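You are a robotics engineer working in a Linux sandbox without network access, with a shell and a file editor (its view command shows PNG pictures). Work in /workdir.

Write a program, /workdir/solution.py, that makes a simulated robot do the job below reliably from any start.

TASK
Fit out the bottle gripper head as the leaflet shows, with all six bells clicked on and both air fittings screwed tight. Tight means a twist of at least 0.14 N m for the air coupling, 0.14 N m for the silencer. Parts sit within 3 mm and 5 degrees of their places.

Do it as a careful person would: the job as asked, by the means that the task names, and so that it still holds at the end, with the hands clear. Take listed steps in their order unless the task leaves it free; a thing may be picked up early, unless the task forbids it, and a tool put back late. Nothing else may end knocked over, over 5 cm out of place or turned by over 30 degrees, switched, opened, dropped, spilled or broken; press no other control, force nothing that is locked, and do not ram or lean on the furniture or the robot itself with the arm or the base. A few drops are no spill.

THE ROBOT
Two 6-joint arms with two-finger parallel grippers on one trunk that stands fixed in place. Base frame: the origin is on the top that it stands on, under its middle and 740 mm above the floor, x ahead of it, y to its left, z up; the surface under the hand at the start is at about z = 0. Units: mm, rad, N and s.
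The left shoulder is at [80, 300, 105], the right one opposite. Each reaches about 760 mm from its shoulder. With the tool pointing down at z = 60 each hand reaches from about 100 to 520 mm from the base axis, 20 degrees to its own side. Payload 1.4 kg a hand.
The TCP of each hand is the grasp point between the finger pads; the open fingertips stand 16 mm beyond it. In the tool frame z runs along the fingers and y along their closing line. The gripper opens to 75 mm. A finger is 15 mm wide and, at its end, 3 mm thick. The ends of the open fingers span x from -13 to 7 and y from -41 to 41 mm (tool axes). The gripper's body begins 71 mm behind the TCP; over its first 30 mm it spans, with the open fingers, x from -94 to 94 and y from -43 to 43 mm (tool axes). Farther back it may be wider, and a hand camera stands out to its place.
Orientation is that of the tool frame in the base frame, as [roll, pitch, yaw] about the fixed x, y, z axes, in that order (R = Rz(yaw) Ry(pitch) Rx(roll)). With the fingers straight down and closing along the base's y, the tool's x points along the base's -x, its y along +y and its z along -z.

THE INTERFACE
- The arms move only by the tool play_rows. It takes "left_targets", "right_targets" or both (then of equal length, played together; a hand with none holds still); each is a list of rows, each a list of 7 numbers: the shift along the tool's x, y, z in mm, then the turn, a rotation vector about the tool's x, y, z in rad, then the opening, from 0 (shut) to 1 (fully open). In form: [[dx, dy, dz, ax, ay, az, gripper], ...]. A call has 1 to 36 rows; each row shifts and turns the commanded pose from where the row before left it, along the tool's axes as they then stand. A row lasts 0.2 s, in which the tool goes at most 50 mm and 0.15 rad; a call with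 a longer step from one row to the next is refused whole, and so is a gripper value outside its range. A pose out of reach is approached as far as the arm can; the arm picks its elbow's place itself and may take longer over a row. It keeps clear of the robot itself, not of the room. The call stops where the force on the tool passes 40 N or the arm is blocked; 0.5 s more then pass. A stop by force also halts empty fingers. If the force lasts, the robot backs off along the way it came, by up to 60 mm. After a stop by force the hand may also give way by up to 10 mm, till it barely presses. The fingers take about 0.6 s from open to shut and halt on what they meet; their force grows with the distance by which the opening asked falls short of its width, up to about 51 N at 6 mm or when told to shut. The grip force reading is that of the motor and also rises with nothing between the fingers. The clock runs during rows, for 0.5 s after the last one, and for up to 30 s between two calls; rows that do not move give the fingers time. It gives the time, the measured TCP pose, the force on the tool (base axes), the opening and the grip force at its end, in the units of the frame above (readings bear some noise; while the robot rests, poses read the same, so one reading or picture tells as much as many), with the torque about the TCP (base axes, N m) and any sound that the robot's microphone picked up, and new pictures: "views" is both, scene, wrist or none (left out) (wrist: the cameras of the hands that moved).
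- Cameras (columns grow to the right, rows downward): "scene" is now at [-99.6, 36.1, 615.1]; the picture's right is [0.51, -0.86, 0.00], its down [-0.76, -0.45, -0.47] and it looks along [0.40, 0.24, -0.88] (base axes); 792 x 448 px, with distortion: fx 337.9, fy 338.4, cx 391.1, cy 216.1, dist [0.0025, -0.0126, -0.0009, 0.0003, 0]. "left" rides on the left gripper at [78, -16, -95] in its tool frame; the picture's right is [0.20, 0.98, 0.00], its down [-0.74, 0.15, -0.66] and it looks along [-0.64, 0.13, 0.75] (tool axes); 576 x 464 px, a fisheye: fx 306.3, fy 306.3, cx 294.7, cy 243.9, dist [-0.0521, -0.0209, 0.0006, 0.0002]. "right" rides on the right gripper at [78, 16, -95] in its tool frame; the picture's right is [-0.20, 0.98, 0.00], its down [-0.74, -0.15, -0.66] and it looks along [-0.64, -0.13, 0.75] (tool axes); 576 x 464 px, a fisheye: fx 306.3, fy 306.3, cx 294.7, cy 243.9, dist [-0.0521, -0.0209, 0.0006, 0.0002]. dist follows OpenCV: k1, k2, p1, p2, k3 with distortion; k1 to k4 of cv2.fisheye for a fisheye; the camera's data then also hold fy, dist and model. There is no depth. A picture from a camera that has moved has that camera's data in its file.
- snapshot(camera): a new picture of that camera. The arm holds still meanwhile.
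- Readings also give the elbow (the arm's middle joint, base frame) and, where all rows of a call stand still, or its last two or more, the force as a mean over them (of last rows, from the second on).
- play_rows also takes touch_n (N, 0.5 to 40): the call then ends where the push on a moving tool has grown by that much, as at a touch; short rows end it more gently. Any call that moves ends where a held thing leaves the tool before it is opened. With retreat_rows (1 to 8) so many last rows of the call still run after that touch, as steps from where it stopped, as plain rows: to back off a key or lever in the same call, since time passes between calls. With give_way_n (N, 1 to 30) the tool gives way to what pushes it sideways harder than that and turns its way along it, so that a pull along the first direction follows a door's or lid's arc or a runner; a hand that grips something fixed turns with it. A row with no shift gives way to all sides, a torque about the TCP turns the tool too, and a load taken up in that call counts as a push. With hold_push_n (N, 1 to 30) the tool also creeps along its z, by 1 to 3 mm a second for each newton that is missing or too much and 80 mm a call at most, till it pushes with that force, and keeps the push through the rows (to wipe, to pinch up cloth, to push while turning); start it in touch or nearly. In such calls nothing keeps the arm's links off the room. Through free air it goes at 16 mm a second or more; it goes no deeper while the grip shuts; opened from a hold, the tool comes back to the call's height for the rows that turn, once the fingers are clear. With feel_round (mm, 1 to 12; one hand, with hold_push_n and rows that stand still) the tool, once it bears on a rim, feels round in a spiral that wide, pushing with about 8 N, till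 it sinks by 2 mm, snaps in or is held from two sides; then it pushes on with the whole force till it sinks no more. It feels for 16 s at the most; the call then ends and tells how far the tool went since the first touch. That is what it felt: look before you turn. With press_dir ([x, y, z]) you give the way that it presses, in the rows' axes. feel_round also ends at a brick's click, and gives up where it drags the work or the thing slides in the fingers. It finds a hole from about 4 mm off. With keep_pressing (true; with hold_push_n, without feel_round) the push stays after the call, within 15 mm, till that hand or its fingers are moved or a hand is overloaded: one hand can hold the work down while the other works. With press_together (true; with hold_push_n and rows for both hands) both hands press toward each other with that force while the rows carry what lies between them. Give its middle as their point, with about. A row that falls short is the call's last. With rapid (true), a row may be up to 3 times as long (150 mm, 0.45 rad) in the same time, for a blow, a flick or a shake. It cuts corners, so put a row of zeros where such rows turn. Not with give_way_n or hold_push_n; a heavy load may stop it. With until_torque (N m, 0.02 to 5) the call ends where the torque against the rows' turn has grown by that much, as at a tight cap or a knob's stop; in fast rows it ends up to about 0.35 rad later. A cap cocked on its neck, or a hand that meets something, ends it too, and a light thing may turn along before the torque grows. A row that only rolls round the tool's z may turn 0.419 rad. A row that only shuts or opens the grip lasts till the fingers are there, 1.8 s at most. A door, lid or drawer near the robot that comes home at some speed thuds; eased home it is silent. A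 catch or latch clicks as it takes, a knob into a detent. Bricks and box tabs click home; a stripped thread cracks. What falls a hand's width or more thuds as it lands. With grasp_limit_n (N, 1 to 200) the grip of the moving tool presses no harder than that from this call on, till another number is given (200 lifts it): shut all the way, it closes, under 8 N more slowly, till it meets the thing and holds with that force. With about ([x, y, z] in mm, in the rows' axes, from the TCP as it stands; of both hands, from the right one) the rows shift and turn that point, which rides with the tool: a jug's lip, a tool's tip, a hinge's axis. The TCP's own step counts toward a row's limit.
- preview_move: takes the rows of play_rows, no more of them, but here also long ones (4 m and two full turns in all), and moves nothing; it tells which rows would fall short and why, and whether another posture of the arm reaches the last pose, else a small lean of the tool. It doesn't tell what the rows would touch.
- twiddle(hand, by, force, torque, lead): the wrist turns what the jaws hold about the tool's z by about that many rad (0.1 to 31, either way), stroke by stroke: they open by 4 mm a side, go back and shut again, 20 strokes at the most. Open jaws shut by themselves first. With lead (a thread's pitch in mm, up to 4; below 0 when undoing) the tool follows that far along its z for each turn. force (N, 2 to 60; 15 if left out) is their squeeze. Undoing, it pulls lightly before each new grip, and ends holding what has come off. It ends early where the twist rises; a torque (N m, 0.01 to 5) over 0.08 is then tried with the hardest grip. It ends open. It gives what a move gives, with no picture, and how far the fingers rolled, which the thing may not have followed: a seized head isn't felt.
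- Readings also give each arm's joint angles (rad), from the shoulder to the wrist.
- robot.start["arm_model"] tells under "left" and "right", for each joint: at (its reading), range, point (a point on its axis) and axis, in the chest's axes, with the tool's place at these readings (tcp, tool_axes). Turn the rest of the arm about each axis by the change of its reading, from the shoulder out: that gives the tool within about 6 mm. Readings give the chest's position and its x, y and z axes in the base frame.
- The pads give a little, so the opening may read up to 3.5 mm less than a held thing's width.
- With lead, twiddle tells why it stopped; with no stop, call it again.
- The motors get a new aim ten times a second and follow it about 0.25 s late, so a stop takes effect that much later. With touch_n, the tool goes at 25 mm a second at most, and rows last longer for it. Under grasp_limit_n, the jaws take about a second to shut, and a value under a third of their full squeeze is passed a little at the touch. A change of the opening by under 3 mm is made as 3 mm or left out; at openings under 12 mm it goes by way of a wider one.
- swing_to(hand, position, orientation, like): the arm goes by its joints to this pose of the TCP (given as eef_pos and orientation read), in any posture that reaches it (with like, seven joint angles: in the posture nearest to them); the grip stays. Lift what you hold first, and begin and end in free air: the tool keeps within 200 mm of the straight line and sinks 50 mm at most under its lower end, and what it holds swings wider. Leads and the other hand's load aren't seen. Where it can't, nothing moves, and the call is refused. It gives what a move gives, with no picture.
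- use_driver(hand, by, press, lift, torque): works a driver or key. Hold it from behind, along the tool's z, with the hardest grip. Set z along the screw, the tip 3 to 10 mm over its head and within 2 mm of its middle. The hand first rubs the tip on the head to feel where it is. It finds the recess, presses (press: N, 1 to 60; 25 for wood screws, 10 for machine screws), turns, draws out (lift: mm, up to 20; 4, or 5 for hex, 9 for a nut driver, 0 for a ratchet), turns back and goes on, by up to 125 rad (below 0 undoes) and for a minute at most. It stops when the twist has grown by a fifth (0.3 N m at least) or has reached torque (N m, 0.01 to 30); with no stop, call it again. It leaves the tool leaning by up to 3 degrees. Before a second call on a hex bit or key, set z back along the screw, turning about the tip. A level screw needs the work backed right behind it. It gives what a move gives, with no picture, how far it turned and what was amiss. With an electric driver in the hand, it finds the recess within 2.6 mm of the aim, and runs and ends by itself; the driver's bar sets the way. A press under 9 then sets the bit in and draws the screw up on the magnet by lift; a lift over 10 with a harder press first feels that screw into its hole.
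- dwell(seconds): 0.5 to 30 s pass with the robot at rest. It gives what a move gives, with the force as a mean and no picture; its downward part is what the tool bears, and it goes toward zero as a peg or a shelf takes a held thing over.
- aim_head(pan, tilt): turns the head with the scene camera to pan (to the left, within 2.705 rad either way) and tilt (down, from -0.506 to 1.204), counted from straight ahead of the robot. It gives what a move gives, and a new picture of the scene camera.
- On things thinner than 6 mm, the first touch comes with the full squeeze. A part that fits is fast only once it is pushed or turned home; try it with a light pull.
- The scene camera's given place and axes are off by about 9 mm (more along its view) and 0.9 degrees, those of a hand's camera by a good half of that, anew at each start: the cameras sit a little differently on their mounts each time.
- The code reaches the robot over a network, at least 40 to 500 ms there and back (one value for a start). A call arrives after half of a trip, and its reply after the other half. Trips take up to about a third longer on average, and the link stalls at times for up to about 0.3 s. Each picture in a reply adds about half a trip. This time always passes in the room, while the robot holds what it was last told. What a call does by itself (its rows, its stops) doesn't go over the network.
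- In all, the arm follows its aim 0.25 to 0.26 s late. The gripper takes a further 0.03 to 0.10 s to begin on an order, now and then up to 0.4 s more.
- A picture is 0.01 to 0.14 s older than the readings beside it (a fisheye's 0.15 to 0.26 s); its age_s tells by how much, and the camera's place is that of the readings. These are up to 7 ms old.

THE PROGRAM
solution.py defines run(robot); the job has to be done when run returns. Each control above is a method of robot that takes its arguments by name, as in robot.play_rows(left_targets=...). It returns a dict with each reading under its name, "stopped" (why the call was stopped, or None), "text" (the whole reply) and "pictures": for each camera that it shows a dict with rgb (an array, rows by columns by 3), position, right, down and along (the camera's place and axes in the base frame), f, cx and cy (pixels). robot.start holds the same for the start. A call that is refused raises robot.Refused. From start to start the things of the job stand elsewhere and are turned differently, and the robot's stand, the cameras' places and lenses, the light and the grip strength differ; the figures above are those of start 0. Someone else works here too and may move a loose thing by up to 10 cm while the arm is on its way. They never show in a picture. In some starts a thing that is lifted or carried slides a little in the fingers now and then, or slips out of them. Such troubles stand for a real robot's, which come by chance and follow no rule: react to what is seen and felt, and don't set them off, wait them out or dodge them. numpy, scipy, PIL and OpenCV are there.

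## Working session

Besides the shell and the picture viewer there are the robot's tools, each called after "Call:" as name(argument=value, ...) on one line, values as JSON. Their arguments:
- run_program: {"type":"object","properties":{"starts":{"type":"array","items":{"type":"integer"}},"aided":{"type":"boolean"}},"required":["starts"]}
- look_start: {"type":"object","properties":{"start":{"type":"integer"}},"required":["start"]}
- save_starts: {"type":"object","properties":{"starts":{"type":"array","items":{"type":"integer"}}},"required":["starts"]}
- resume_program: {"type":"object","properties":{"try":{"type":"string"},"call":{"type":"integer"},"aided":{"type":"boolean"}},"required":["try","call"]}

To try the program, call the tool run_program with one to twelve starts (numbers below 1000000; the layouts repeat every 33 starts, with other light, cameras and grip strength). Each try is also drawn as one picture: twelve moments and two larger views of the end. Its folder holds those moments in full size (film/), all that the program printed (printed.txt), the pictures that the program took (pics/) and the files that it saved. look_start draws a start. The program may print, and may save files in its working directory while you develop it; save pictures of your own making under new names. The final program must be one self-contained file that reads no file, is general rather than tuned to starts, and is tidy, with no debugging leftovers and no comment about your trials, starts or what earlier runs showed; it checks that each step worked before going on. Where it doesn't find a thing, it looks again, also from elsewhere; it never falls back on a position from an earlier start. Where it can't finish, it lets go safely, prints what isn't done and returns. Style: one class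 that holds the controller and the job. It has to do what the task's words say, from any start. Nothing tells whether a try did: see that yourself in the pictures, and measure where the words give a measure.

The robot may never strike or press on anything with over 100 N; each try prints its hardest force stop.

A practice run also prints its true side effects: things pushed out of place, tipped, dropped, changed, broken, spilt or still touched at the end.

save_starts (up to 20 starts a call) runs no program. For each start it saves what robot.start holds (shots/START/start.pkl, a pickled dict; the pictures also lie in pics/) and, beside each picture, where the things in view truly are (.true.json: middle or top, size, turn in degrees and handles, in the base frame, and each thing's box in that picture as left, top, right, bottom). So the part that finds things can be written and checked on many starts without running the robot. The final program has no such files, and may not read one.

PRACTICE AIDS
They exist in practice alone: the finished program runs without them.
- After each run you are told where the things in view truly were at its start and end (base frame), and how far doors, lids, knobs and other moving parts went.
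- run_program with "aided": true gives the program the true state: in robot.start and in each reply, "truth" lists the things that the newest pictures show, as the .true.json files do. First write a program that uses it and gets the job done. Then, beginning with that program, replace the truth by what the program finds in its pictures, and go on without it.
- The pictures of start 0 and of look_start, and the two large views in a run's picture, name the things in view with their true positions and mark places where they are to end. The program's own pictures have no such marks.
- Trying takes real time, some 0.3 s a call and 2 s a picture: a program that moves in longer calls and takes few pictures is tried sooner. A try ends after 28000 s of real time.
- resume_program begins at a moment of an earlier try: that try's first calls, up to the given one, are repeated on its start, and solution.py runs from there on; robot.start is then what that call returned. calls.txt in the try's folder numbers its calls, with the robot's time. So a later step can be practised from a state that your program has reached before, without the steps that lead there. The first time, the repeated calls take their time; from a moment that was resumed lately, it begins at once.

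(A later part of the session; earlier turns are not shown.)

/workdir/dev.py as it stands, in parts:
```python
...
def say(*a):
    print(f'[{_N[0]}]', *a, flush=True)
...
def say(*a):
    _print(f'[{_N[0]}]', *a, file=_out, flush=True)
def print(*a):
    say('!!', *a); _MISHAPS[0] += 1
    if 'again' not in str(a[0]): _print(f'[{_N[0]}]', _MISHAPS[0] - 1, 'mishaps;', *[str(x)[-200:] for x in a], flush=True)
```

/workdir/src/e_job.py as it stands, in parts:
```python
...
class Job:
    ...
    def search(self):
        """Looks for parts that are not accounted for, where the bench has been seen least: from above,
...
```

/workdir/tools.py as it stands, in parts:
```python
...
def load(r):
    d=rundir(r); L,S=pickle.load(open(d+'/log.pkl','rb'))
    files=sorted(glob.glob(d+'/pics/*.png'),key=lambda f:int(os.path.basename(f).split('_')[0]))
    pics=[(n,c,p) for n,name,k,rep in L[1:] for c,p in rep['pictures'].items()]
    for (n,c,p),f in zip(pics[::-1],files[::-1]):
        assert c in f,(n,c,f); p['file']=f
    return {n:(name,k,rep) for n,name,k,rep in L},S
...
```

Call:
run_program(starts=[139,140,172,112,113,114,115,116,117,118,119,120])

```text
start 139: the program ran to its end; ended at 1252 s after 740 calls; force stops 0; side effects: none; picture: runs/030_start139/film.png
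truly, at the start (base frame, mm): centring pin middle [680.0, -212.0, 18.0], turned 25.0 degrees; rubber sleeve middle [786.0, -412.0, 17.0], turned 66.0 degrees; centring pin middle [366.0, -328.0, 18.0], turned 107.0 degrees; rubber sleeve middle [532.0, -377.0, 17.0], turned -119.0 degrees; centring pin middle [283.0, -402.0, 18.0], turned 178.0 degrees; rubber sleeve middle [486.0, -490.0, 17.0], turned -32.0 degrees; centring pin middle [393.0, -494.0, 18.0], turned 112.0 degrees; rubber sleeve middle [626.0, -410.0, 17.0], turned 38.0 degrees; centring pin middle [452.0, -49.0, 18.0], turned 116.0 degrees; rubber sleeve middle [593.0, -101.0, 17.0], turned 136.0 degrees; centring pin middle [727.0, -151.0, 18.0], turned -163.0 degrees; rubber sleeve middle [585.0, -321.0, 17.0], turned 139.0 degrees; guide bell middle [129.0, -25.0, 25.0], turned -28.0 degrees; guide bell middle [270.0, 26.0, 25.0], turned -122.0 degrees; guide bell middle [47.0, 153.0, 25.0], turned -156.0 degrees; guide bell middle [-82.0, -52.0, 25.0], turned -73.0 degrees
truly, at the end (base frame, mm): rubber sleeve middle [305.0, -144.0, 56.0], turned 131.0 degrees; rubber sleeve middle [422.0, -144.0, 56.0], turned -48.0 degrees; rubber sleeve middle [480.0, -202.0, 56.0], turned -12.0 degrees; rubber sleeve middle [364.0, -202.0, 56.0], turned 71.0 degrees; rubber sleeve middle [422.0, -261.0, 56.0], turned 128.0 degrees; centring pin middle [305.0, -144.0, 52.0], turned -148.0 degrees; rubber sleeve middle [363.0, -86.0, 56.0], turned -178.0 degrees; guide bell middle [305.0, -144.0, 71.0], turned 17.0 degrees; guide bell middle [480.0, -202.0, 71.0], turned -168.0 degrees; guide bell middle [363.0, -202.0, 71.0], turned 115.0 degrees; guide bell middle [422.0, -261.0, 71.0], turned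 16.0 degrees; guide bell middle [363.0, -86.0, 71.0], turned -4.0 degrees; guide bell middle [422.0, -144.0, 71.0], turned -83.0 degrees; air coupling middle [289.0, -70.0, 62.0], turned 89.0 degrees; silencer middle [496.0, -276.0, 63.0], turned -159.0 degrees
[740] 2 mishaps; The head is fitted out.

start 140: the program ran to its end; ended at 1404 s after 700 calls; force stops 0; side effects: none; picture: runs/030_start140/film.png
truly, at the start (base frame, mm): centring pin middle [164.0, -174.0, 18.0], turned -31.0 degrees; rubber sleeve middle [462.0, 134.0, 17.0], turned 165.0 degrees; centring pin middle [127.0, -94.0, 18.0], turned -32.0 degrees; rubber sleeve middle [354.0, -35.0, 17.0], turned -64.0 degrees; centring pin middle [265.0, -47.0, 18.0], turned 90.0 degrees; rubber sleeve middle [274.0, 26.0, 17.0], turned 121.0 degrees; centring pin middle [391.0, 52.0, 18.0], turned -88.0 degrees; rubber sleeve middle [369.0, -209.0, 17.0], turned 54.0 degrees; centring pin middle [523.0, -224.0, 18.0], turned -82.0 degrees; rubber sleeve middle [480.0, 32.0, 17.0], turned 95.0 degrees; centring pin middle [596.0, -26.0, 18.0], turned -135.0 degrees; rubber sleeve middle [134.0, 101.0, 17.0], turned -79.0 degrees; guide bell middle [446.0, 463.0, 25.0], turned 43.0 degrees; guide bell middle [119.0, 646.0, 25.0], turned 111.0 degrees; guide bell middle [575.0, 590.0, 25.0], turned 102.0 degrees; guide bell middle [448.0, 313.0, 25.0], turned -23.0 degrees
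truly, at the end (base frame, mm): rubber sleeve middle [346.0, 167.0, 56.0], turned 174.0 degrees; rubber sleeve middle [346.0, 333.0, 56.0], turned -1.0 degrees; centring pin middle [264.0, 168.0, 52.0], turned 105.0 degrees; rubber sleeve middle [346.0, 250.0, 56.0], turned 169.0 degrees; rubber sleeve middle [264.0, 250.0, 56.0], turned 164.0 degrees; centring pin middle [264.0, 250.0, 52.0], turned 22.0 degrees; rubber sleeve middle [263.0, 333.0, 56.0], turned 145.0 degrees; rubber sleeve middle [264.0, 168.0, 56.0], turned -93.0 degrees; guide bell middle [346.0, 250.0, 71.0], turned 13.0 degrees; guide bell middle [264.0, 250.0, 71.0], turned 3.0 degrees; guide bell middle [346.0, 333.0, 71.0], turned 52.0 degrees; guide bell middle [264.0, 333.0, 71.0], turned 87.0 degrees; guide bell middle [346.0, 168.0, 71.0], turned -38.0 degrees; guide bell middle [264.0, 168.0, 71.0], turned -30.0 degrees; air coupling middle [305.0, 396.0, 62.0], turned 28.0 degrees; silencer middle [305.0, 104.0, 63.0], turned -114.0 degrees
[700] 0 mishaps; The head is fitted out.

start 172: the program ran to its end; ended at 1477 s after 636 calls; force stops 0; side effects: neck sleeve on the floor; picture: runs/030_start172/film.png
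truly, at the start (base frame, mm): centring pin middle [680.0, -212.0, 18.0], turned 25.0 degrees; rubber sleeve middle [786.0, -412.0, 17.0], turned 66.0 degrees; centring pin middle [366.0, -328.0, 18.0], turned 107.0 degrees; rubber sleeve middle [532.0, -377.0, 17.0], turned -119.0 degrees; centring pin middle [283.0, -402.0, 18.0], turned 178.0 degrees; rubber sleeve middle [486.0, -490.0, 17.0], turned -32.0 degrees; centring pin middle [393.0, -494.0, 18.0], turned 112.0 degrees; rubber sleeve middle [626.0, -410.0, 17.0], turned 38.0 degrees; centring pin middle [452.0, -49.0, 18.0], turned 116.0 degrees; rubber sleeve middle [593.0, -101.0, 17.0], turned 136.0 degrees; centring pin middle [727.0, -151.0, 18.0], turned -163.0 degrees; rubber sleeve middle [585.0, -321.0, 17.0], turned 139.0 degrees; guide bell middle [129.0, -25.0, 25.0], turned -28.0 degrees; guide bell middle [270.0, 26.0, 25.0], turned -122.0 degrees; guide bell middle [47.0, 153.0, 25.0], turned -156.0 degrees; guide bell middle [-82.0, -52.0, 25.0], turned -73.0 degrees
truly, at the end (base frame, mm): centring pin middle [363.0, -202.0, 52.0], turned 41.0 degrees; rubber sleeve middle [-933.0, -1081.0, -723.0], turned 54.0 degrees; centring pin middle [422.0, -144.0, 52.0], turned 137.0 degrees; rubber sleeve middle [422.0, -144.0, 56.0], turned -49.0 degrees; centring pin middle [364.0, -85.0, 52.0], turned -108.0 degrees; rubber sleeve middle [480.0, -201.0, 56.0], turned -14.0 degrees; centring pin middle [480.0, -202.0, 52.0], turned 157.0 degrees; rubber sleeve middle [363.0, -202.0, 56.0], turned 59.0 degrees; centring pin middle [422.0, -261.0, 52.0], turned 101.0 degrees; rubber sleeve middle [421.0, -261.0, 56.0], turned 117.0 degrees; centring pin middle [305.0, -144.0, 52.0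], turned -156.0 degrees; rubber sleeve middle [364.0, -86.0, 56.0], turned -178.0 degrees; guide bell middle [129.0, -25.0, 25.0], turned -28.0 degrees; guide bell middle [270.0, 26.0, 25.0], turned -122.0 degrees; guide bell middle [-82.0, -52.0, 25.0], turned -73.0 degrees; guide bell middle [190.0, 194.0, 25.0], turned 41.0 degrees
[636] 2 mishaps; Not done: sleeve, bell, coupling, silencer

start 112: the program ran to its end; ended at 1147 s after 645 calls; force stops 0; side effects: none; picture: runs/030_start112/film.png
truly, at the start (base frame, mm): centring pin middle [94.0, -677.0, 18.0], turned -134.0 degrees; rubber sleeve middle [298.0, -693.0, 17.0], turned 53.0 degrees; rubber sleeve middle [387.0, -484.0, 17.0], turned 77.0 degrees; centring pin middle [237.0, -500.0, 18.0], turned 111.0 degrees; rubber sleeve middle [147.0, -541.0, 17.0], turned 137.0 degrees; centring pin middle [329.0, -582.0, 18.0], turned 1.0 degrees; rubber sleeve middle [466.0, -448.0, 17.0], turned 1.0 degrees; centring pin middle [430.0, -289.0, 18.0], turned 97.0 degrees; rubber sleeve middle [441.0, -569.0, 17.0], turned 73.0 degrees; centring pin middle [506.0, -651.0, 18.0], turned -151.0 degrees; rubber sleeve middle [190.0, -253.0, 17.0], turned -32.0 degrees; guide bell middle [295.0, 165.0, 25.0], turned 146.0 degrees; guide bell middle [474.0, -149.0, 25.0], turned -111.0 degrees; guide bell middle [412.0, 89.0, 25.0], turned -61.0 degrees; guide bell middle [341.0, -22.0, 25.0], turned -148.0 degrees; guide bell middle [581.0, 101.0, 25.0], turned -91.0 degrees
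truly, at the end (base frame, mm): centring pin middle [264.0, -167.0, 52.0], turned -29.0 degrees; rubber sleeve middle [264.0, -168.0, 56.0], turned 161.0 degrees; rubber sleeve middle [347.0, -167.0, 56.0], turned 133.0 degrees; rubber sleeve middle [347.0, -250.0, 56.0], turned -155.0 degrees; rubber sleeve middle [346.0, -332.0, 56.0], turned 6.0 degrees; rubber sleeve middle [264.0, -250.0, 56.0], turned 129.0 degrees; rubber sleeve middle [264.0, -332.0, 56.0], turned -159.0 degrees; guide bell middle [264.0, -250.0, 71.0], turned 86.0 degrees; guide bell middle [346.0, -333.0, 71.0], turned -141.0 degrees; guide bell middle [264.0, -168.0, 71.0], turned -91.0 degrees; guide bell middle [346.0, -250.0, 71.0], turned -178.0 degrees; guide bell middle [264.0, -333.0, 71.0], turned 149.0 degrees; guide bell middle [346.0, -168.0, 71.0], turned 38.0 degrees; air coupling middle [305.0, -104.0, 62.0], turned -81.0 degrees; silencer middle [305.0, -396.0, 63.0], turned 157.0 degrees
[645] 0 mishaps; The head is fitted out.

start 113: the program ran to its end; ended at 1832 s after 899 calls; force stops 0; side effects: none; picture: runs/030_start113/film.png
truly, at the start (base frame, mm): centring pin middle [458.0, -272.0, 18.0], turned -174.0 degrees; rubber sleeve middle [272.0, -44.0, 17.0], turned 156.0 degrees; centring pin middle [143.0, 69.0, 18.0], turned 33.0 degrees; rubber sleeve middle [181.0, 193.0, 17.0], turned -19.0 degrees; centring pin middle [318.0, -346.0, 18.0], turned -8.0 degrees; rubber sleeve middle [386.0, -237.0, 17.0], turned -28.0 degrees; centring pin middle [105.0, -148.0, 18.0], turned 12.0 degrees; rubber sleeve middle [315.0, -191.0, 17.0], turned 94.0 degrees; centring pin middle [394.0, -122.0, 18.0], turned -106.0 degrees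; rubber sleeve middle [492.0, 26.0, 17.0], turned 120.0 degrees; centring pin middle [373.0, -45.0, 18.0], turned -33.0 degrees; rubber sleeve middle [525.0, -323.0, 17.0], turned -49.0 degrees; guide bell middle [461.0, 265.0, 25.0], turned -79.0 degrees; guide bell middle [357.0, 359.0, 25.0], turned 138.0 degrees; guide bell middle [49.0, 466.0, 25.0], turned 75.0 degrees; guide bell middle [411.0, 158.0, 25.0], turned -3.0 degrees
truly, at the end (base frame, mm): centring pin middle [264.0, 150.0, 52.0], turned -113.0 degrees; rubber sleeve middle [347.0, 150.0, 56.0], turned -133.0 degrees; centring pin middle [346.0, 67.0, 52.0], turned 65.0 degrees; rubber sleeve middle [346.0, 67.0, 56.0], turned -40.0 degrees; centring pin middle [264.0, 67.0, 52.0], turned 67.0 degrees; rubber sleeve middle [264.0, 232.0, 56.0], turned 47.0 degrees; centring pin middle [264.0, 232.0, 52.0], turned 119.0 degrees; rubber sleeve middle [264.0, 150.0, 56.0], turned 143.0 degrees; rubber sleeve middle [347.0, 232.0, 56.0], turned 126.0 degrees; rubber sleeve middle [264.0, 67.0, 56.0], turned 11.0 degrees; guide bell middle [346.0, 67.0, 71.0], turned -124.0 degrees; guide bell middle [264.0, 150.0, 71.0], turned 33.0 degrees; guide bell middle [346.0, 232.0, 71.0], turned -75.0 degrees; guide bell middle [264.0, 67.0, 71.0], turned -33.0 degrees; guide bell middle [346.0, 150.0, 71.0], turned -23.0 degrees; guide bell middle [264.0, 232.0, 71.0], turned 99.0 degrees
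[899] 1 mishaps; The head is fitted out.

start 114: the program ran to its end; ended at 1291 s after 703 calls; force stops 0; side effects: none; picture: runs/030_start114/film.png
truly, at the start (base frame, mm): centring pin middle [167.0, 8.0, 18.0], turned -175.0 degrees; rubber sleeve middle [265.0, -81.0, 17.0], turned 65.0 degrees; centring pin middle [152.0, -70.0, 18.0], turned -14.0 degrees; rubber sleeve middle [280.0, -207.0, 17.0], turned -14.0 degrees; centring pin middle [355.0, -257.0, 18.0], turned -119.0 degrees; rubber sleeve middle [385.0, -357.0, 17.0], turned 78.0 degrees; centring pin middle [436.0, -160.0, 18.0], turned 73.0 degrees; rubber sleeve middle [458.0, 116.0, 17.0], turned 169.0 degrees; centring pin middle [366.0, -129.0, 18.0], turned 16.0 degrees; rubber sleeve middle [455.0, 52.0, 17.0], turned -67.0 degrees; centring pin middle [468.0, -250.0, 18.0], turned 146.0 degrees; rubber sleeve middle [512.0, -145.0, 17.0], turned -133.0 degrees; guide bell middle [555.0, 550.0, 25.0], turned 90.0 degrees; guide bell middle [178.0, 136.0, 25.0], turned -153.0 degrees; guide bell middle [133.0, 580.0, 25.0], turned -79.0 degrees; guide bell middle [336.0, 452.0, 25.0], turned -142.0 degrees
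truly, at the end (base frame, mm): centring pin middle [347.0, 67.0, 52.0], turned -144.0 degrees; rubber sleeve middle [347.0, 67.0, 56.0], turned 99.0 degrees; rubber sleeve middle [346.0, 232.0, 56.0], turned 35.0 degrees; centring pin middle [263.0, 232.0, 52.0], turned -28.0 degrees; rubber sleeve middle [264.0, 232.0, 56.0], turned -144.0 degrees; centring pin middle [263.0, 150.0, 52.0], turned 120.0 degrees; rubber sleeve middle [347.0, 150.0, 56.0], turned 142.0 degrees; centring pin middle [264.0, 67.0, 52.0], turned 46.0 degrees; rubber sleeve middle [264.0, 67.0, 56.0], turned -82.0 degrees; rubber sleeve middle [264.0, 150.0, 56.0], turned -79.0 degrees; guide bell middle [264.0, 232.0, 71.0], turned 61.0 degrees; guide bell middle [346.0, 232.0, 71.0], turned -138.0 degrees; guide bell middle [346.0, 67.0, 71.0], turned 177.0 degrees; guide bell middle [346.0, 150.0, 71.0], turned -172.0 degrees; guide bell middle [264.0, 150.0, 71.0], turned 24.0 degrees; guide bell middle [264.0, 67.0, 71.0], turned -85.0 degrees
[703] 0 mishaps; The head is fitted out.

start 115: the program ran to its end; ended at 1242 s after 644 calls; force stops 0; side effects: none; picture: runs/030_start115/film.png
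truly, at the start (base frame, mm): centring pin middle [396.0, -385.0, 18.0], turned 11.0 degrees; rubber sleeve middle [432.0, 30.0, 17.0], turned -61.0 degrees; centring pin middle [255.0, -176.0, 18.0], turned -36.0 degrees; rubber sleeve middle [376.0, -186.0, 17.0], turned 151.0 degrees; centring pin middle [87.0, -47.0, 18.0], turned -56.0 degrees; rubber sleeve middle [230.0, -409.0, 17.0], turned 70.0 degrees; centring pin middle [175.0, -103.0, 18.0], turned -103.0 degrees; rubber sleeve middle [443.0, 126.0, 17.0], turned 14.0 degrees; centring pin middle [352.0, -319.0, 18.0], turned 65.0 degrees; rubber sleeve middle [491.0, -38.0, 17.0], turned 116.0 degrees; centring pin middle [461.0, -274.0, 18.0], turned -109.0 degrees; rubber sleeve middle [181.0, -211.0, 17.0], turned 59.0 degrees; guide bell middle [192.0, 45.0, 25.0], turned -96.0 degrees; guide bell middle [454.0, 396.0, 25.0], turned -80.0 degrees; guide bell middle [423.0, 545.0, 25.0], turned 84.0 degrees; guide bell middle [112.0, 45.0, 25.0], turned -97.0 degrees
truly, at the end (base frame, mm): rubber sleeve middle [346.0, -33.0, 56.0], turned -67.0 degrees; rubber sleeve middle [264.0, 133.0, 56.0], turned -179.0 degrees; centring pin middle [264.0, -33.0, 52.0], turned 140.0 degrees; rubber sleeve middle [263.0, 50.0, 56.0], turned 179.0 degrees; centring pin middle [264.0, 50.0, 52.0], turned -103.0 degrees; rubber sleeve middle [263.0, -33.0, 56.0], turned -8.0 degrees; centring pin middle [264.0, 133.0, 52.0], turned 124.0 degrees; rubber sleeve middle [346.0, 133.0, 56.0], turned 127.0 degrees; rubber sleeve middle [346.0, 51.0, 56.0], turned 97.0 degrees; guide bell middle [346.0, 50.0, 71.0], turned -51.0 degrees; guide bell middle [346.0, 132.0, 71.0], turned -109.0 degrees; guide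 bell middle [264.0, 132.0, 71.0], turned 8.0 degrees; guide bell middle [346.0, -33.0, 71.0], turned -36.0 degrees; guide bell middle [264.0, -33.0, 71.0], turned -79.0 degrees; guide bell middle [264.0, 50.0, 71.0], turned -113.0 degrees; air coupling middle [305.0, 196.0, 62.0], turned -37.0 degrees
[644] 0 mishaps; The head is fitted out.

start 116: the program ran to its end; ended at 1144 s after 661 calls; force stops 0; side effects: none; picture: runs/030_start116/film.png
truly, at the start (base frame, mm): centring pin middle [374.0, -94.0, 18.0], turned 123.0 degrees; rubber sleeve middle [165.0, 98.0, 17.0], turned 22.0 degrees; centring pin middle [468.0, 153.0, 18.0], turned 174.0 degrees; rubber sleeve middle [610.0, -205.0, 17.0], turned -129.0 degrees; centring pin middle [37.0, -87.0, 18.0], turned 96.0 degrees; rubber sleeve middle [301.0, -140.0, 17.0], turned -36.0 degrees; centring pin middle [291.0, -64.0, 18.0], turned -105.0 degrees; rubber sleeve middle [94.0, 22.0, 17.0], turned -15.0 degrees; centring pin middle [530.0, -142.0, 18.0], turned -50.0 degrees; rubber sleeve middle [433.0, -14.0, 17.0], turned 58.0 degrees; centring pin middle [170.0, -88.0, 18.0], turned -178.0 degrees; rubber sleeve middle [305.0, -224.0, 17.0], turned 28.0 degrees; guide bell middle [342.0, 570.0, 25.0], turned -139.0 degrees; guide bell middle [444.0, 572.0, 25.0], turned 173.0 degrees; guide bell middle [259.0, 370.0, 25.0], turned -157.0 degrees; guide bell middle [454.0, 354.0, 25.0], turned 6.0 degrees
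truly, at the end (base frame, mm): centring pin middle [264.0, 150.0, 52.0], turned 154.0 degrees; rubber sleeve middle [346.0, 67.0, 56.0], turned 49.0 degrees; rubber sleeve middle [264.0, 233.0, 56.0], turned -25.0 degrees; rubber sleeve middle [263.0, 68.0, 56.0], turned -25.0 degrees; centring pin middle [263.0, 68.0, 52.0], turned -92.0 degrees; rubber sleeve middle [346.0, 232.0, 56.0], turned 53.0 degrees; centring pin middle [264.0, 232.0, 52.0], turned 41.0 degrees; rubber sleeve middle [346.0, 150.0, 56.0], turned 79.0 degrees; rubber sleeve middle [264.0, 149.0, 56.0], turned 90.0 degrees; guide bell middle [346.0, 150.0, 71.0], turned 161.0 degrees; guide bell middle [264.0, 150.0, 71.0], turned 113.0 degrees; guide bell middle [346.0, 232.0, 71.0], turned 143.0 degrees; guide bell middle [264.0, 67.0, 71.0], turned -55.0 degrees; guide bell middle [346.0, 67.0, 71.0], turned 24.0 degrees; guide bell middle [264.0, 232.0, 71.0], turned 67.0 degrees; air coupling middle [305.0, 296.0, 62.0], turned -40.0 degrees
[661] 2 mishaps; The head is fitted out.

start 117: the program ran to its end; ended at 1422 s after 762 calls; force stops 0; side effects: none; picture: runs/030_start117/film.png
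truly, at the start (base frame, mm): centring pin middle [299.0, -452.0, 18.0], turned 3.0 degrees; rubber sleeve middle [244.0, -667.0, 17.0], turned -163.0 degrees; centring pin middle [68.0, -470.0, 18.0], turned 139.0 degrees; rubber sleeve middle [521.0, -727.0, 17.0], turned 59.0 degrees; centring pin middle [259.0, -566.0, 18.0], turned 147.0 degrees; rubber sleeve middle [152.0, -414.0, 17.0], turned 160.0 degrees; centring pin middle [339.0, -625.0, 18.0], turned 132.0 degrees; rubber sleeve middle [415.0, -211.0, 17.0], turned 140.0 degrees; centring pin middle [483.0, -490.0, 18.0], turned 1.0 degrees; rubber sleeve middle [414.0, -438.0, 17.0], turned -104.0 degrees; centring pin middle [478.0, -605.0, 18.0], turned -26.0 degrees; rubber sleeve middle [251.0, -775.0, 17.0], turned -56.0 degrees; guide bell middle [481.0, 201.0, 25.0], turned 158.0 degrees; guide bell middle [597.0, 17.0, 25.0], turned 68.0 degrees; guide bell middle [127.0, -121.0, 25.0], turned -26.0 degrees; guide bell middle [478.0, -116.0, 25.0], turned 98.0 degrees
truly, at the end (base frame, mm): rubber sleeve middle [347.0, -250.0, 56.0], turned -96.0 degrees; centring pin middle [264.0, -167.0, 52.0], turned -71.0 degrees; rubber sleeve middle [265.0, -332.0, 56.0], turned 59.0 degrees; rubber sleeve middle [264.0, -168.0, 56.0], turned -178.0 degrees; rubber sleeve middle [346.0, -167.0, 56.0], turned 145.0 degrees; centring pin middle [264.0, -250.0, 52.0], turned 32.0 degrees; rubber sleeve middle [346.0, -332.0, 56.0], turned -113.0 degrees; rubber sleeve middle [264.0, -250.0, 56.0], turned 13.0 degrees; guide bell middle [264.0, -168.0, 71.0], turned 97.0 degrees; guide bell middle [264.0, -333.0, 71.0], turned 24.0 degrees; guide bell middle [346.0, -250.0, 71.0], turned -74.0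 degrees; guide bell middle [346.0, -333.0, 71.0], turned 73.0 degrees; guide bell middle [264.0, -250.0, 71.0], turned 56.0 degrees; guide bell middle [346.0, -168.0, 71.0], turned -117.0 degrees; air coupling middle [305.0, -104.0, 62.0], turned -165.0 degrees; silencer middle [305.0, -396.0, 63.0], turned 61.0 degrees
[762] 2 mishaps; The head is fitted out.

start 118: the program ran to its end; ended at 1256 s after 702 calls; force stops 0; side effects: none; picture: runs/030_start118/film.png
truly, at the start (base frame, mm): centring pin middle [361.0, -44.0, 18.0], turned 129.0 degrees; rubber sleeve middle [454.0, -102.0, 17.0], turned -180.0 degrees; centring pin middle [548.0, -150.0, 18.0], turned -24.0 degrees; rubber sleeve middle [399.0, 82.0, 17.0], turned 121.0 degrees; centring pin middle [209.0, -109.0, 18.0], turned 16.0 degrees; rubber sleeve middle [246.0, -207.0, 17.0], turned -126.0 degrees; centring pin middle [435.0, -226.0, 18.0], turned -163.0 degrees; rubber sleeve middle [131.0, 195.0, 17.0], turned 105.0 degrees; centring pin middle [429.0, 188.0, 18.0], turned -154.0 degrees; rubber sleeve middle [156.0, 264.0, 17.0], turned 51.0 degrees; centring pin middle [310.0, 73.0, 18.0], turned -18.0 degrees; rubber sleeve middle [641.0, -5.0, 17.0], turned 176.0 degrees; guide bell middle [51.0, 523.0, 25.0], turned 90.0 degrees; guide bell middle [142.0, 422.0, 25.0], turned 19.0 degrees; guide bell middle [300.0, 701.0, 25.0], turned 62.0 degrees; guide bell middle [418.0, 277.0, 25.0], turned 53.0 degrees
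truly, at the end (base frame, mm): rubber sleeve middle [264.0, 168.0, 56.0], turned -141.0 degrees; rubber sleeve middle [346.0, 168.0, 56.0], turned 155.0 degrees; rubber sleeve middle [346.0, 251.0, 56.0], turned -65.0 degrees; centring pin middle [264.0, 168.0, 52.0], turned -102.0 degrees; rubber sleeve middle [346.0, 332.0, 56.0], turned -113.0 degrees; rubber sleeve middle [264.0, 333.0, 56.0], turned 16.0 degrees; centring pin middle [264.0, 250.0, 52.0], turned 73.0 degrees; rubber sleeve middle [264.0, 250.0, 56.0], turned -163.0 degrees; guide bell middle [346.0, 168.0, 71.0], turned -30.0 degrees; guide bell middle [264.0, 168.0, 71.0], turned -11.0 degrees; guide bell middle [264.0, 333.0, 71.0], turned 16.0 degrees; guide bell middle [346.0, 250.0, 71.0], turned 52.0 degrees; guide bell middle [264.0, 250.0, 71.0], turned 155.0 degrees; guide bell middle [346.0, 332.0, 71.0], turned -87.0 degrees; air coupling middle [305.0, 396.0, 62.0], turned -165.0 degrees; silencer middle [305.0, 104.0, 63.0], turned 54.0 degrees
[702] 0 mishaps; The head is fitted out.

start 119: the program ran to its end; ended at 1098 s after 625 calls; force stops 0; side effects: none; picture: runs/030_start119/film.png
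truly, at the start (base frame, mm): centring pin middle [250.0, -668.0, 18.0], turned -26.0 degrees; rubber sleeve middle [604.0, -470.0, 17.0], turned 135.0 degrees; centring pin middle [166.0, -260.0, 18.0], turned 159.0 degrees; rubber sleeve middle [565.0, -619.0, 17.0], turned 44.0 degrees; centring pin middle [93.0, -519.0, 18.0], turned 7.0 degrees; centring pin middle [495.0, -279.0, 18.0], turned -154.0 degrees; rubber sleeve middle [388.0, -476.0, 17.0], turned 26.0 degrees; centring pin middle [271.0, -483.0, 18.0], turned 4.0 degrees; rubber sleeve middle [446.0, -578.0, 17.0], turned 169.0 degrees; centring pin middle [432.0, -366.0, 18.0], turned 167.0 degrees; rubber sleeve middle [343.0, -552.0, 17.0], turned 62.0 degrees; guide bell middle [301.0, 19.0, 25.0], turned -24.0 degrees; guide bell middle [421.0, -270.0, 25.0], turned 77.0 degrees; guide bell middle [365.0, 129.0, 25.0], turned 176.0 degrees; guide bell middle [147.0, -106.0, 25.0], turned -144.0 degrees; guide bell middle [443.0, -14.0, 25.0], turned -3.0 degrees
truly, at the end (base frame, mm): rubber sleeve middle [264.0, -168.0, 56.0], turned -179.0 degrees; rubber sleeve middle [264.0, -333.0, 56.0], turned 41.0 degrees; centring pin middle [264.0, -249.0, 52.0], turned 95.0 degrees; rubber sleeve middle [264.0, -250.0, 56.0], turned -142.0 degrees; rubber sleeve middle [346.0, -167.0, 56.0], turned 64.0 degrees; rubber sleeve middle [347.0, -332.0, 56.0], turned -122.0 degrees; centring pin middle [264.0, -168.0, 52.0], turned -146.0 degrees; rubber sleeve middle [347.0, -250.0, 56.0], turned 119.0 degrees; guide bell middle [346.0, -250.0, 71.0], turned -69.0 degrees; guide bell middle [346.0, -167.0, 71.0], turned 107.0 degrees; guide bell middle [264.0, -332.0, 71.0], turned 86.0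 degrees; guide bell middle [346.0, -333.0, 71.0], turned 172.0 degrees; guide bell middle [264.0, -250.0, 71.0], turned -48.0 degrees; guide bell middle [264.0, -168.0, 71.0], turned 109.0 degrees; air coupling middle [305.0, -104.0, 62.0], turned 50.0 degrees; silencer middle [305.0, -396.0, 63.0], turned -94.0 degrees
[625] 0 mishaps; The head is fitted out.

start 120: the program ran to its end; ended at 1328 s after 722 calls; force stops 0; side effects: none; picture: runs/030_start120/film.png
truly, at the start (base frame, mm): centring pin middle [527.0, -97.0, 18.0], turned 135.0 degrees; rubber sleeve middle [339.0, -495.0, 17.0], turned 140.0 degrees; centring pin middle [648.0, -239.0, 18.0], turned -15.0 degrees; rubber sleeve middle [737.0, -424.0, 17.0], turned -26.0 degrees; centring pin middle [691.0, -352.0, 18.0], turned 8.0 degrees; rubber sleeve middle [610.0, -326.0, 17.0], turned 8.0 degrees; centring pin middle [408.0, -76.0, 18.0], turned 87.0 degrees; rubber sleeve middle [385.0, -388.0, 17.0], turned -58.0 degrees; centring pin middle [489.0, -304.0, 18.0], turned -162.0 degrees; rubber sleeve middle [542.0, -205.0, 17.0], turned -114.0 degrees; centring pin middle [585.0, -544.0, 18.0], turned -166.0 degrees; rubber sleeve middle [518.0, -480.0, 17.0], turned -111.0 degrees; guide bell middle [124.0, 148.0, 25.0], turned -124.0 degrees; guide bell middle [369.0, 5.0, 25.0], turned 106.0 degrees; guide bell middle [-118.0, 86.0, 25.0], turned 78.0 degrees; guide bell middle [-39.0, 200.0, 25.0], turned 1.0 degrees
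truly, at the end (base frame, mm): rubber sleeve middle [350.0, -144.0, 56.0], turned -160.0 degrees; rubber sleeve middle [235.0, -145.0, 56.0], turned 19.0 degrees; centring pin middle [293.0, -202.0, 52.0], turned 23.0 degrees; rubber sleeve middle [293.0, -202.0, 56.0], turned 31.0 degrees; centring pin middle [235.0, -144.0, 52.0], turned 74.0 degrees; rubber sleeve middle [410.0, -203.0, 56.0], turned -34.0 degrees; rubber sleeve middle [351.0, -260.0, 56.0], turned -109.0 degrees; centring pin middle [292.0, -85.0, 52.0], turned -90.0 degrees; rubber sleeve middle [293.0, -85.0, 56.0], turned -53.0 degrees; guide bell middle [234.0, -144.0, 71.0], turned -169.0 degrees; guide bell middle [351.0, -144.0, 71.0], turned 91.0 degrees; guide bell middle [293.0, -202.0, 71.0], turned 168.0 degrees; guide bell middle [351.0, -261.0, 71.0], turned -29.0 degrees; guide bell middle [293.0, -86.0, 71.0], turned 62.0 degrees; guide bell middle [409.0, -202.0, 71.0], turned 165.0 degrees; air coupling middle [218.0, -70.0, 62.0], turned 79.0 degrees
[722] 0 mishaps; The head is fitted out.
```

```bash
cd /workdir; cut -c1-260 /tmp/r1.txt
```

```text
023_start33 25 12 1.3 pir[630, -46]>[250, 21] l46 c11; slr[311, -226]>[200, -28] l9 c3; sil[468, 248]>[221, 644]ly l0 c59
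023_start34 25 13 1.7 pir[570, -585]>[210, -558] l38 c6; ber[614, -21]>[235, -608] l46 c9; cor[218, 101]>[268, -594]ly l9 c55
023_start35 26 14 1.7 pir[580, -79]>[261, 46] l29 c7; pir[628, -13]>[261, 46] l46 c12; slr[535, 0]>[212, -3] l29 c7; sil[182, 442]>[221, 645]ly l0 c59
021_start3 23 9 0.9 cor[420, 7]>[432, -426]ly l9 c63
021_start4 23 13 2.2 sil[420, 147]>[443, 299]ly l0 c59
018_start5 25 18 4.9 pir[358, -130]>[413, -264] l0 c22; slr[645, -254]>[463, -289] l38 c5; col[421, 265]>[381, 415]ly l0 c56
018_start6 24 29 9.8 pir[354, -125]>[420, -283] l28 c19; col[424, 33]>[385, 370]ly l11 c58
023_start40 27 33 8.3 pir[676, -229]>[387, -485] l46 c9; pir[723, -168]>[405, -432] l51 c13; slr[622, -427]>[352, -449] l38 c5; slr[782, -428]>[423, -450] l63 c53; sil[330, 282]>[243, -2]ly l29 c63
018_start8 27 16 1.5 pir[542, -218]>[184, -85] l20 c4; pir[608, -17]>[208, -35] l38 c10; slr[386, -204]>[208, -10] l9 c3; bel[577, 598]>[244, 615] l38 c6; sil[320, 443]>[357, 537]ly l11 c70
021_start9 27 21 8.0 slr[616, -607]>[406, -485] l46 c8; bel[396, 289]>[186, -8] l9 c3; bel[176, 258]>[186, -8] l0 c3; bel[551, 153]>[186, -8] l20 c5
021_start10 24 19 8.9 slr[670, -357]>[438, -286] l38 c7
018_start12 25 19 7.1 bel[454, 176]>[462, 207]ly l9 c61; bel[462, 207]>[171, 132] l38 c10
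021_start13 25 17 4.0 pir[133, -408]>[277, -556] l35 c28; bel[589, 76]>[205, 43] l38 c8; sil[534, -5]>[291, 0]ly l29 c64
021_start14 24 14 1.6 pir[324, -323]>[200, -64] l9 c3; sil[283, 529]>[397, 474]ly l0 c59
021_start15 27 19 6.9 pir[364, -261]>[179, -90] l9 c3; slr[394, -361]>[204, -65] l9 c3; bel[565, 545]>[328, 484] l38 c5; col[238, 567]>[412, 475]ly l0 c59
021_start16 24 16 2.3 col[117, 137]>[428, 438]ly l9 c59; sil[435, 207]>[459, 313]ly l0 c59
022_start17 24 20 9.4 slr[615, -206]>[200, -65] l29 c7
023_start51 28 24 8.9 slr[521, -714]>[271, -628] l46 c8; bel[595, 26]>[217, 21] l38 c6; bel[356, 205]>[414, 122]ly l0 c61; bel[414, 122]>[248, 100] l38 c10; cor[460, -305]>[279, -613]ly l0 c56
023_start52 27 19 5.6 pil[303, 76]>[289, 568] l2 c12; sll[633, 1]>[264, 618] l46 c10; slr[152, 267]>[214, -6] l46 c20; bel[492, 767]>[239, 593] l46 c9; col[394, 433]>[251, -28]ly l0 c59
022_start20 25 15 2.9 slr[448, -767]>[262, -650] l38 c5; slr[580, -629]>[262, -650] l38 c6; bel[510, 147]>[227, 23] l20 c4
023_start54 29 25 2.3 pir[581, -545]>[423, -506] l38 c5; pir[647, -241]>[423, -506] l38 c5; pir[689, -354]>[423, -506] l46 c8; slr[735, -426]>[424, -435] l54 c15; bel[-38, 201]>[196, 78] l9 c0; bel[-118, 86]>[196, 78] l0 c4; cor[-65, -126]>[454, -421]ly l0 c56
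023_start55 33 33 3.4 pir[635, -273]>[341, -467] l38 c5; pir[746, -168]>[412, -326] l60 c37; pir[684, -62]>[412, -361] l52 c14; slr[753, -269]>[412, -361] l59 c28; slr[711, -335]>[412, -361] l54 c13; slr[692, -436]>[412, -361] l52 c12; bel[-128, 24]>[-219, 137
022_start23 22 11 1.3 
022_start25 26 18 2.1 pil[524, -63]>[244, -10] l38 c5; pir[260, -265]>[219, -35] l9 c3; col[217, 475]>[229, 650]ly l0 c56; sil[478, 395]>[284, 608]ly l9 c59
022_start26 24 12 1.3 slr[463, -102]>[196, -84] l9 c3; sil[419, 349]>[408, 445]ly l9 c55
021_start27 26 27 10.8 pir[591, -578]>[396, -479] l38 c6; pir[221, -255]>[296, -579] l11 c25; bel[225, 339]>[174, 96] l9 c3; sir[431, -161]>[382, -486]ly l0 c58
023_start61 27 13 1.2 slr[569, -154]>[198, -50] l29 c3; slr[644, -136]>[198, -50] l38 c9; bel[154, 349]>[163, 599] l35 c13; col[407, 245]>[201, 621]ly l0 c60; sil[291, 490]>[324, 543]ly l0 c59
023_start62 25 17 4.8 pir[166, -333]>[370, -474] l5 c36; bel[354, 278]>[346, 75] l9 c4; col[110, 153]>[385, 223]ly l11 c68
022_start30 24 12 1.2 pir[660, -220]>[328, -157] l38 c6; col[161, 388]>[395, 344]ly l0 c55
023_start64 24 14 1.6 bel[215, 269]>[188, 72] l9 c4; cor[293, 19]>[374, -535]ly l0 c55
023_start65 24 14 1.6 pir[635, -405]>[228, -600] l38 c5; col[622, 217]>[475, 237]ly l38 c66
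```

```bash
cd /workdir && grep -E '!!|no plan|heard' runs/030_*/say.txt | grep -v 'fitted out' | cut -c1-170; grep -v 'search\|over\|lower\|plate' runs/030_start172/say.txt | sed -n '25,80p' | cut -c1-200
```

```text
runs/030_start113/say.txt:[593] !! Trying again: a fitting does not get tight
runs/030_start113/say.txt:[637] coupling no plan, missing 1
runs/030_start116/say.txt:[487] !! Trying again: a move was stopped: stopped in row 5 (left hand): the held thing left the tool; the commanded pose is now the measured on
runs/030_start116/say.txt:[583] heard: thud
runs/030_start116/say.txt:[583] !! Trying again: a swing was stopped: stopped in row 13 (left hand): the held thing left the tool; the commanded pose is now the measured 
runs/030_start117/say.txt:[72] !! Trying again: a move was stopped: stopped in row 4 (right hand): the held thing left the tool; the commanded pose is now the measured on
runs/030_start117/say.txt:[554] !! Trying again: a coupling does not go in
runs/030_start139/say.txt:[436] !! Trying again: the robot is in its own way
runs/030_start139/say.txt:[487] !! Trying again: the robot is in its own way
runs/030_start172/say.txt:[151] heard: thud
runs/030_start172/say.txt:[151] !! Trying again: a move was stopped: stopped in row 4 (right hand): the held thing left the tool; the commanded pose is now the measured o
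runs/030_start172/say.txt:[316] heard: thud, thud
runs/030_start172/say.txt:[316] !! Trying again: a swing was stopped: stopped in row 13 (right hand): the held thing left the tool; the commanded pose is now the measured
runs/030_start172/say.txt:[317] heard: thud, thud, thud
runs/030_start172/say.txt:[318] heard: thud
runs/030_start172/say.txt:[386] sleeve no plan, missing 1
runs/030_start172/say.txt:[438] sleeve no plan, missing 1
runs/030_start172/say.txt:[484] sleeve no plan, missing 1
runs/030_start172/say.txt:[533] sleeve no plan, missing 1
runs/030_start172/say.txt:[587] sleeve no plan, missing 1
runs/030_start172/say.txt:[633] sleeve no plan, missing 1
runs/030_start172/say.txt:[636] !! Not done: sleeve, bell, coupling, silencer
[103]   sits 1.0 0.0
[103] pin right cost 6.5 [ 693. -206.   -2.] 0 -> [ 364. -462.   34.] lean 38 w 12.8 t 164.6
[107]   pick (0.96, array([-0.41,  4.4 ,  1.61]), 0)
[110]   grip 12.6 60.5 [ 1.09 -0.66  1.2 ]
[115]   held [0.49, 0.88] [ 1.04  0.12 -0.95  0.21 -5.51 -0.31]
[117]    down off [ 1.1 -0.4 -2.1] [-0.  -0.   0.2] F [-1.5, 0.1, 0.5] Mz 0.02 w 12.6 60.2  
[119] pin right cost -8.2 [ 371. -466.    0.] 0 -> [-41.26   0.     0.  ] lean 9 w 12.8 t 189.3
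[123]   pick (0.98, array([-1.7 , -0.05, -0.53]), 0)
[126]   grip 12.6 59.9 [-0.26  0.47  0.93]
[131]   held [0.69, 0.91] [-0.19  0.08  0.18  0.24 -4.81 -0.07]
[140]   sits 1.0 0.0
[140] pin right cost 11.4 [ 740. -140.   -0.] 0 -> [ 380. -443.   33.] lean 50 w 12.8 t 215.5
[144]   pick (0.95, array([ 0.69, -2.95, -0.03]), 0)
[147]   grip 12.9 59.9 [ 1.29 -0.62  1.26]
[151] stopped: stopped in row 4 (right hand): the held thing left the tool; the commanded pose is now the measured one
[151] heard: thud
[151] !! Trying again: a move was stopped: stopped in row 4 (right hand): the held thing left the tool; the commanded pose is now the measured one
[159]   tumbled pin 0.65 (0.76, array([ 370., -418.,   18.]), 113)
[159] pin right cost 8.8 [ 370. -418.   19.] 112 -> [ 333. -402.   39.] lean 38 w 12.8 t 246.9
[162]   pick (0.69, array([ 0.57, -0.59,  1.45]), 112)
[165]   grip 12.6 59.6 [-0.5  -0.06  0.73]
[170]   held [None, None, None, None, None, None, None, None, 0.21, 0.19, 0.19] [-2.32  0.36 -3.42 -0.24 32.46 -0.44]
[172]    down off [0.  0.1 0.3] [0.4 0.4 0. ] F [0.3, -0.9, 0.7] Mz 0.03 w 12.6 60.7  T
[174] pin right cost -7.5 [ 333. -412.    0.] 0 -> [-41.26  82.52   0.  ] lean 9 w 12.8 t 270.6
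[178]   pick (0.97, array([ 5.41, -2.91, -0.47]), 0)
[181]   grip 12.6 59.8 [ 0.3  -0.36  0.87]
[186]   held [0.97, 0.91] [ 0.78  0.15  0.21 -0.02 -0.1   0.  ]
[195]   sits 1.0 0.0
[195] sleeve right cost -10.9 [ 497. -482.    0.] 0 -> [ 41.26 -82.52   0.  ] lean 9 w 5.0 t 297.8
[199]   pick (0.97, array([ 2.17, -0.69, -0.42]), 0)
[203]   grip 4.2 59.6 [-2.1  -0.   -0.17]
[208]   held [0.51, 0.78] [-2.46  0.06 -2.3  -2.65  0.27  1.01]
[217]   sits (0.87, array([ 0.4 ,  0.5 ,  0.24, -0.09,  0.46, -0.  ]))
[217] sleeve right cost -9.9 [ 545. -369.   -1.] 0 -> [41.26  0.    0.  ] lean 9 w 5.0 t 327.3
[221]   pick (0.96, array([ 0.31, -0.67,  0.69]), 0)
[224]   grip 4.5 60.3 [0.32 0.06 0.64]
[229]   held [0.48, 0.84] [-0.88  0.31 -1.03 -3.29  2.1   1.05]
[238]   sits (0.77, array([ 0.04, -0.52,  0.33,  0.09, -0.09,  0.  ]))
[238] sleeve right cost -8.3 [ 597. -314.    0.] 0 -> [41.26 82.52  0.  ] lean 20 w 5.0 t 355.6
[242]   pick (0.98, array([ 0.21, -0.44,  0.84]), 0)
[245]   grip 3.8 59.4 [-0.56  0.58 -0.22]
[250]   held [0.94, 0.94] [-0.59  0.76 -0.59 -0.93  0.1   0.41]
[259]   sits (0.72, array([ 0.55, -0.67,  0.72, -0.37, -1.83, -0.  ]))
[259] sleeve right cost -6.4 [603. -94.  -0.] 0 -> [-41.26 -82.52   0.  ] lean 29 w 5.0 t 383.2
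[263]   pick (0.94, array([-0.34,  2.88,  1.27]), 0)
[266]   grip 3.8 60.1 [-2.43  1.18 -1.69]
[271]   held [0.69, 0.94] [-1.73  0.52 -0.22 -1.75 -1.34  2.  ]
[280]   sits (0.74, array([-0.2 , -0.1 ,  0.44, -0.63, -0.93,  0.  ]))
[280] sleeve right cost -4.9 [ 639. -403.    1.] 0 -> [-41.26   0.     0.  ] lean 29 w 5.0 t 409.4
[284]   pick (0.94, array([ 0.38,  1.84, -0.19]), 0)
[288]   grip 4.2 59.7 [-0.74  0.53 -0.37]
[293]   held [0.6, 0.84] [-0.3  -0.02 -1.06 -1.77  1.6   1.78]
[302]   sits (0.89, array([ 0.31, -0.03,  0.64, -0.84, -0.94, -0.  ]))
[302] sleeve right cost 29.6 [ 800. -401.   -0.] 0 -> [ 388. -438.   39.] lean 60 w 5.0 t 438.1
[306]   pick (0.95, array([ 1.  , -1.44,  0.54]), 0)
[313]   grip 3.5 60.1 [1.04 0.56 1.33]
```

```bash
cd /workdir && cat > u14.py <<'E'
import glob,pickle,re,numpy as np,os
for d in sorted(glob.glob('runs/0[23]*_start*')):
    if not os.path.exists(d+'/say.txt'): continue
    lines=open(d+'/say.txt').read().split('\n')
    if not any('left the tool' in l for l in lines): continue
    L,S=pickle.load(open(d+'/log.pkl','rb')); D={n:(name,k,r) for n,name,k,r in L}
    plan=None
    for i,l in enumerate(lines):
        m=re.match(r'\[(\d+)\] (pin|sleeve|bell|coupling|silencer) (left|right) cost \S+ (\[.*?\]) (\d+) -> (\[.*?\]) lean (\d+) w (\S+)',l)
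        if m: plan=m; gripn=None
        g=re.match(r'\[(\d+)\]   grip',l)
        if g: gripn=int(g[1])
        if 'stopped:' in l and 'left the tool' in l:
            n=int(re.match(r'\[(\d+)',l)[1]); h=plan[3]; r=D[n][2]; row=int(re.search(r'row (\d+)',l)[1])
            rows=D[n][1].get(h+'_targets'); sp=np.linalg.norm(rows[min(row,len(rows))-1][:3])*5
            nxt=next((x for x in lines[i+1:] if re.match(r'\[\d+\] '+plan[2]+' (left|right|no plan)',x)),'')
            tum=next((x for x in lines[i+1:i+25] if 'tumbled' in x and 'array' in x),'')
            print(d[5:],plan[2],'w',plan[8],'lean',plan[7],'at',np.round(r[h+'_eef_pos']).astype(int),'v',int(sp),'dt %.1f'%(r['time']-D[gripn][2]['time']) if gripn else '',r.get('heard'),'|',re.sub(r' cost \S+','',nxt)[6:52])
E
python3 u14.py
```

```text
Traceback (most recent call last):
  File "/workdir/u14.py", line 14, in <module>
    n=int(re.match(r'\[(\d+)',l)[1]); h=plan[3]; r=D[n][2]; row=int(re.search(r'row (\d+)',l)[1])
                                        ~~~~^^^
TypeError: 'NoneType' object is not subscriptable
```

```bash
cd /workdir && sed -i "s/if 'stopped:' in l and 'left the tool' in l:/if plan and '] stopped:' in l and 'left the tool' in l:/" u14.py && python3 u14.py
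```

```text
024_start36 bell w 53.0 lean 38 at [219 195 160] v 34 dt 6.7 thud | bell left [377. 148.  25.] 90 -> [436. 293.  3
024_start36 bell w 53.0 lean 0 at [416 284 157] v 27 dt 6.1 thud | bell left [340. 270.  27.] 90 -> [436. 319.  3
024_start36 bell w 53.0 lean 38 at [423 311 110] v 100 dt 2.1 None | bell left [394. 311.  26.] 90 -> [431. 268.  3
024_start38 bell w 53.0 lean 20 at [460 379 132] v 99 dt 2.3 None | bell left [383. 580.   2.] 0 -> [ 41.26 -82.52
024_start38 bell w 53.0 lean 29 at [446  53 109] v 55 dt 2.8 None | bell right [420.  52.   0.] 0 -> [41.26 82.52 
024_start41 bell w 53.0 lean 9 at [250 612 104] v 100 dt 22.6 thud | bell left [221. 590.  -0.] 0 -> [ 41.26 -82.52
024_start42 pin w 12.8 lean 20 at [ 390 -276  188] v 109 dt 7.1 thud | pin right [ 308. -151.   57.] 115 -> [ 383. -4
024_start42 pin w 37.7 lean 10 at [ 387 -473  147] v 99 dt 3.1 None | pin right [ 442. -514.   -0.] 0 -> [-41.26 -82
024_start42 sleeve w 37.5 lean 35 at [ 328 -481  138] v 8 dt 6.1 None | sleeve right [ 350. -480.    0.] 0 -> [-41.26 
024_start43 sleeve w 5.0 lean 9 at [ 338 -290  150] v 99 dt 2.3 None | sleeve right [ 356. -274.    0.] 0 -> [41.26 8
024_start44 sleeve w 37.5 lean 9 at [435  33  30] v 0  None | sleeve left [449. 264.  19.] 90 -> [405. 322. 
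024_start46 bell w 53.0 lean 29 at [407  83 171] v 99 dt 3.1 None | bell left [274. 163.   1.] 0 -> [-41.26  82.52
024_start48 pin w 12.8 lean 9 at [ 442 -104  140] v 99 dt 2.5 None | pin right [ 414. -103.   -0.] 0 -> [-41.26 -82
025_start49 sleeve w 5.0 lean 20 at [ 376 -202  158] v 99 dt 2.3 None | sleeve right [ 385. -192.   -0.] 0 -> [-41.26 
025_start49 bell w 53.0 lean 46 at [344 389  90] v 98 dt 10.6 thud | bell left [459.  97.  31.] 89 -> [399. 458.  3
025_start58 bell w 53.0 lean 9 at [292  57 172] v 120 dt 3.7 thud | bell left [339. -26.  -0.] 0 -> [-41.26  82.52
025_start63 bell w 53.0 lean 20 at [171  70 166] v 99 dt 2.6 thud | bell right [413.  71.   0.] 0 -> [41.26  0.   
025_start66 sleeve w 37.5 lean 38 at [247 -80  25] v 0  None | sleeve left [237. -47.   0.] 0 -> [-41.26   0.
025_start66 coupling w 26.5 lean 38 at [331 612 142] v 63 dt 4.0 thud | coupling left [471. 656.  13.] 90 -> [358. 523
025_start68 sleeve w 37.5 lean 9 at [438 172  27] v 0  None | sleeve left [265. -65.  19.] 90 -> [271. -40. 
027_start106 pin w 12.8 lean 9 at [ 283 -412  144] v 99 dt 2.9 None | in right [ 289. -411.   -0.] 0 -> [41.26 82.52
027_start106 bell w 53.0 lean 35 at [ 343 -408  186] v 109 dt 13.9 thud | bell right [ 46. 143.   1.] 0 -> [-41.26 -82.5
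027_start107 sleeve w 5.0 lean 29 at [147  94 144] v 99 dt 2.8 None | sleeve right [ 372. -218.   -1.] 0 -> [-41.26 
027_start107 sleeve w 5.0 lean 29 at [ 372 -226  160] v 100 dt 3.1 thud | sleeve right [480.  27.  -1.] 0 -> [-41.26 -82
027_start107 bell w 53.0 lean 38 at [566 584 120] v 55 dt 3.7 None | bell left [581. 539.  28.] 89 -> [190. 629.  3
027_start109 sleeve w 5.0 lean 38 at [ 378 -476  168] v 130 dt 6.9 thud | sleeve right [ 123. -385.   -0.] 0 -> [-41.26 
027_start110 pin w 12.8 lean 9 at [410 -61 161] v 97 dt 3.2 None | in right [425. -42.  -1.] 0 -> [-41.26   0.   
027_start110 bell w 53.0 lean 29 at [474  21 115] v 49 dt 2.9 None | bell right [175. 211.   2.] 0 -> [41.26 82.52 
027_start110 silencer w 26.5 lean 20 at [385 -81 177] v 105 dt 5.2 thud | silencer left [538. 100.  -2.] 0 -> [   0. -14
030_start113 coupling w 26.5 lean 0 at [308 294  68] v 0 dt 210.4 None | coupling no plan, missing 1
030_start116 coupling w 26.5 lean 0 at [369 491  28] v 40 dt 9.7 None | coupling left [418. 484.  -1.] 0 -> [  0. 146.
030_start116 silencer w 26.5 lean 0 at [381 428 164] v 132 dt 5.6 thud | silencer left [403. 457.  -1.] 0 -> [   0. -14
030_start117 pin w 12.8 lean 9 at [ 300 -452  127] v 99 dt 2.6 None | in right [ 309. -450.   -1.] 0 -> [ 41.26 -82.
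030_start172 pin w 12.8 lean 50 at [ 364 -458  110] v 100 dt 9.5 thud | pin right [ 370. -418.   19.] 112 -> [ 333. -4
030_start172 sleeve w 5.0 lean 60 at [ 456 -461  227] v 125 dt 8.2 thud, thud | sleeve no plan, missing 1
```

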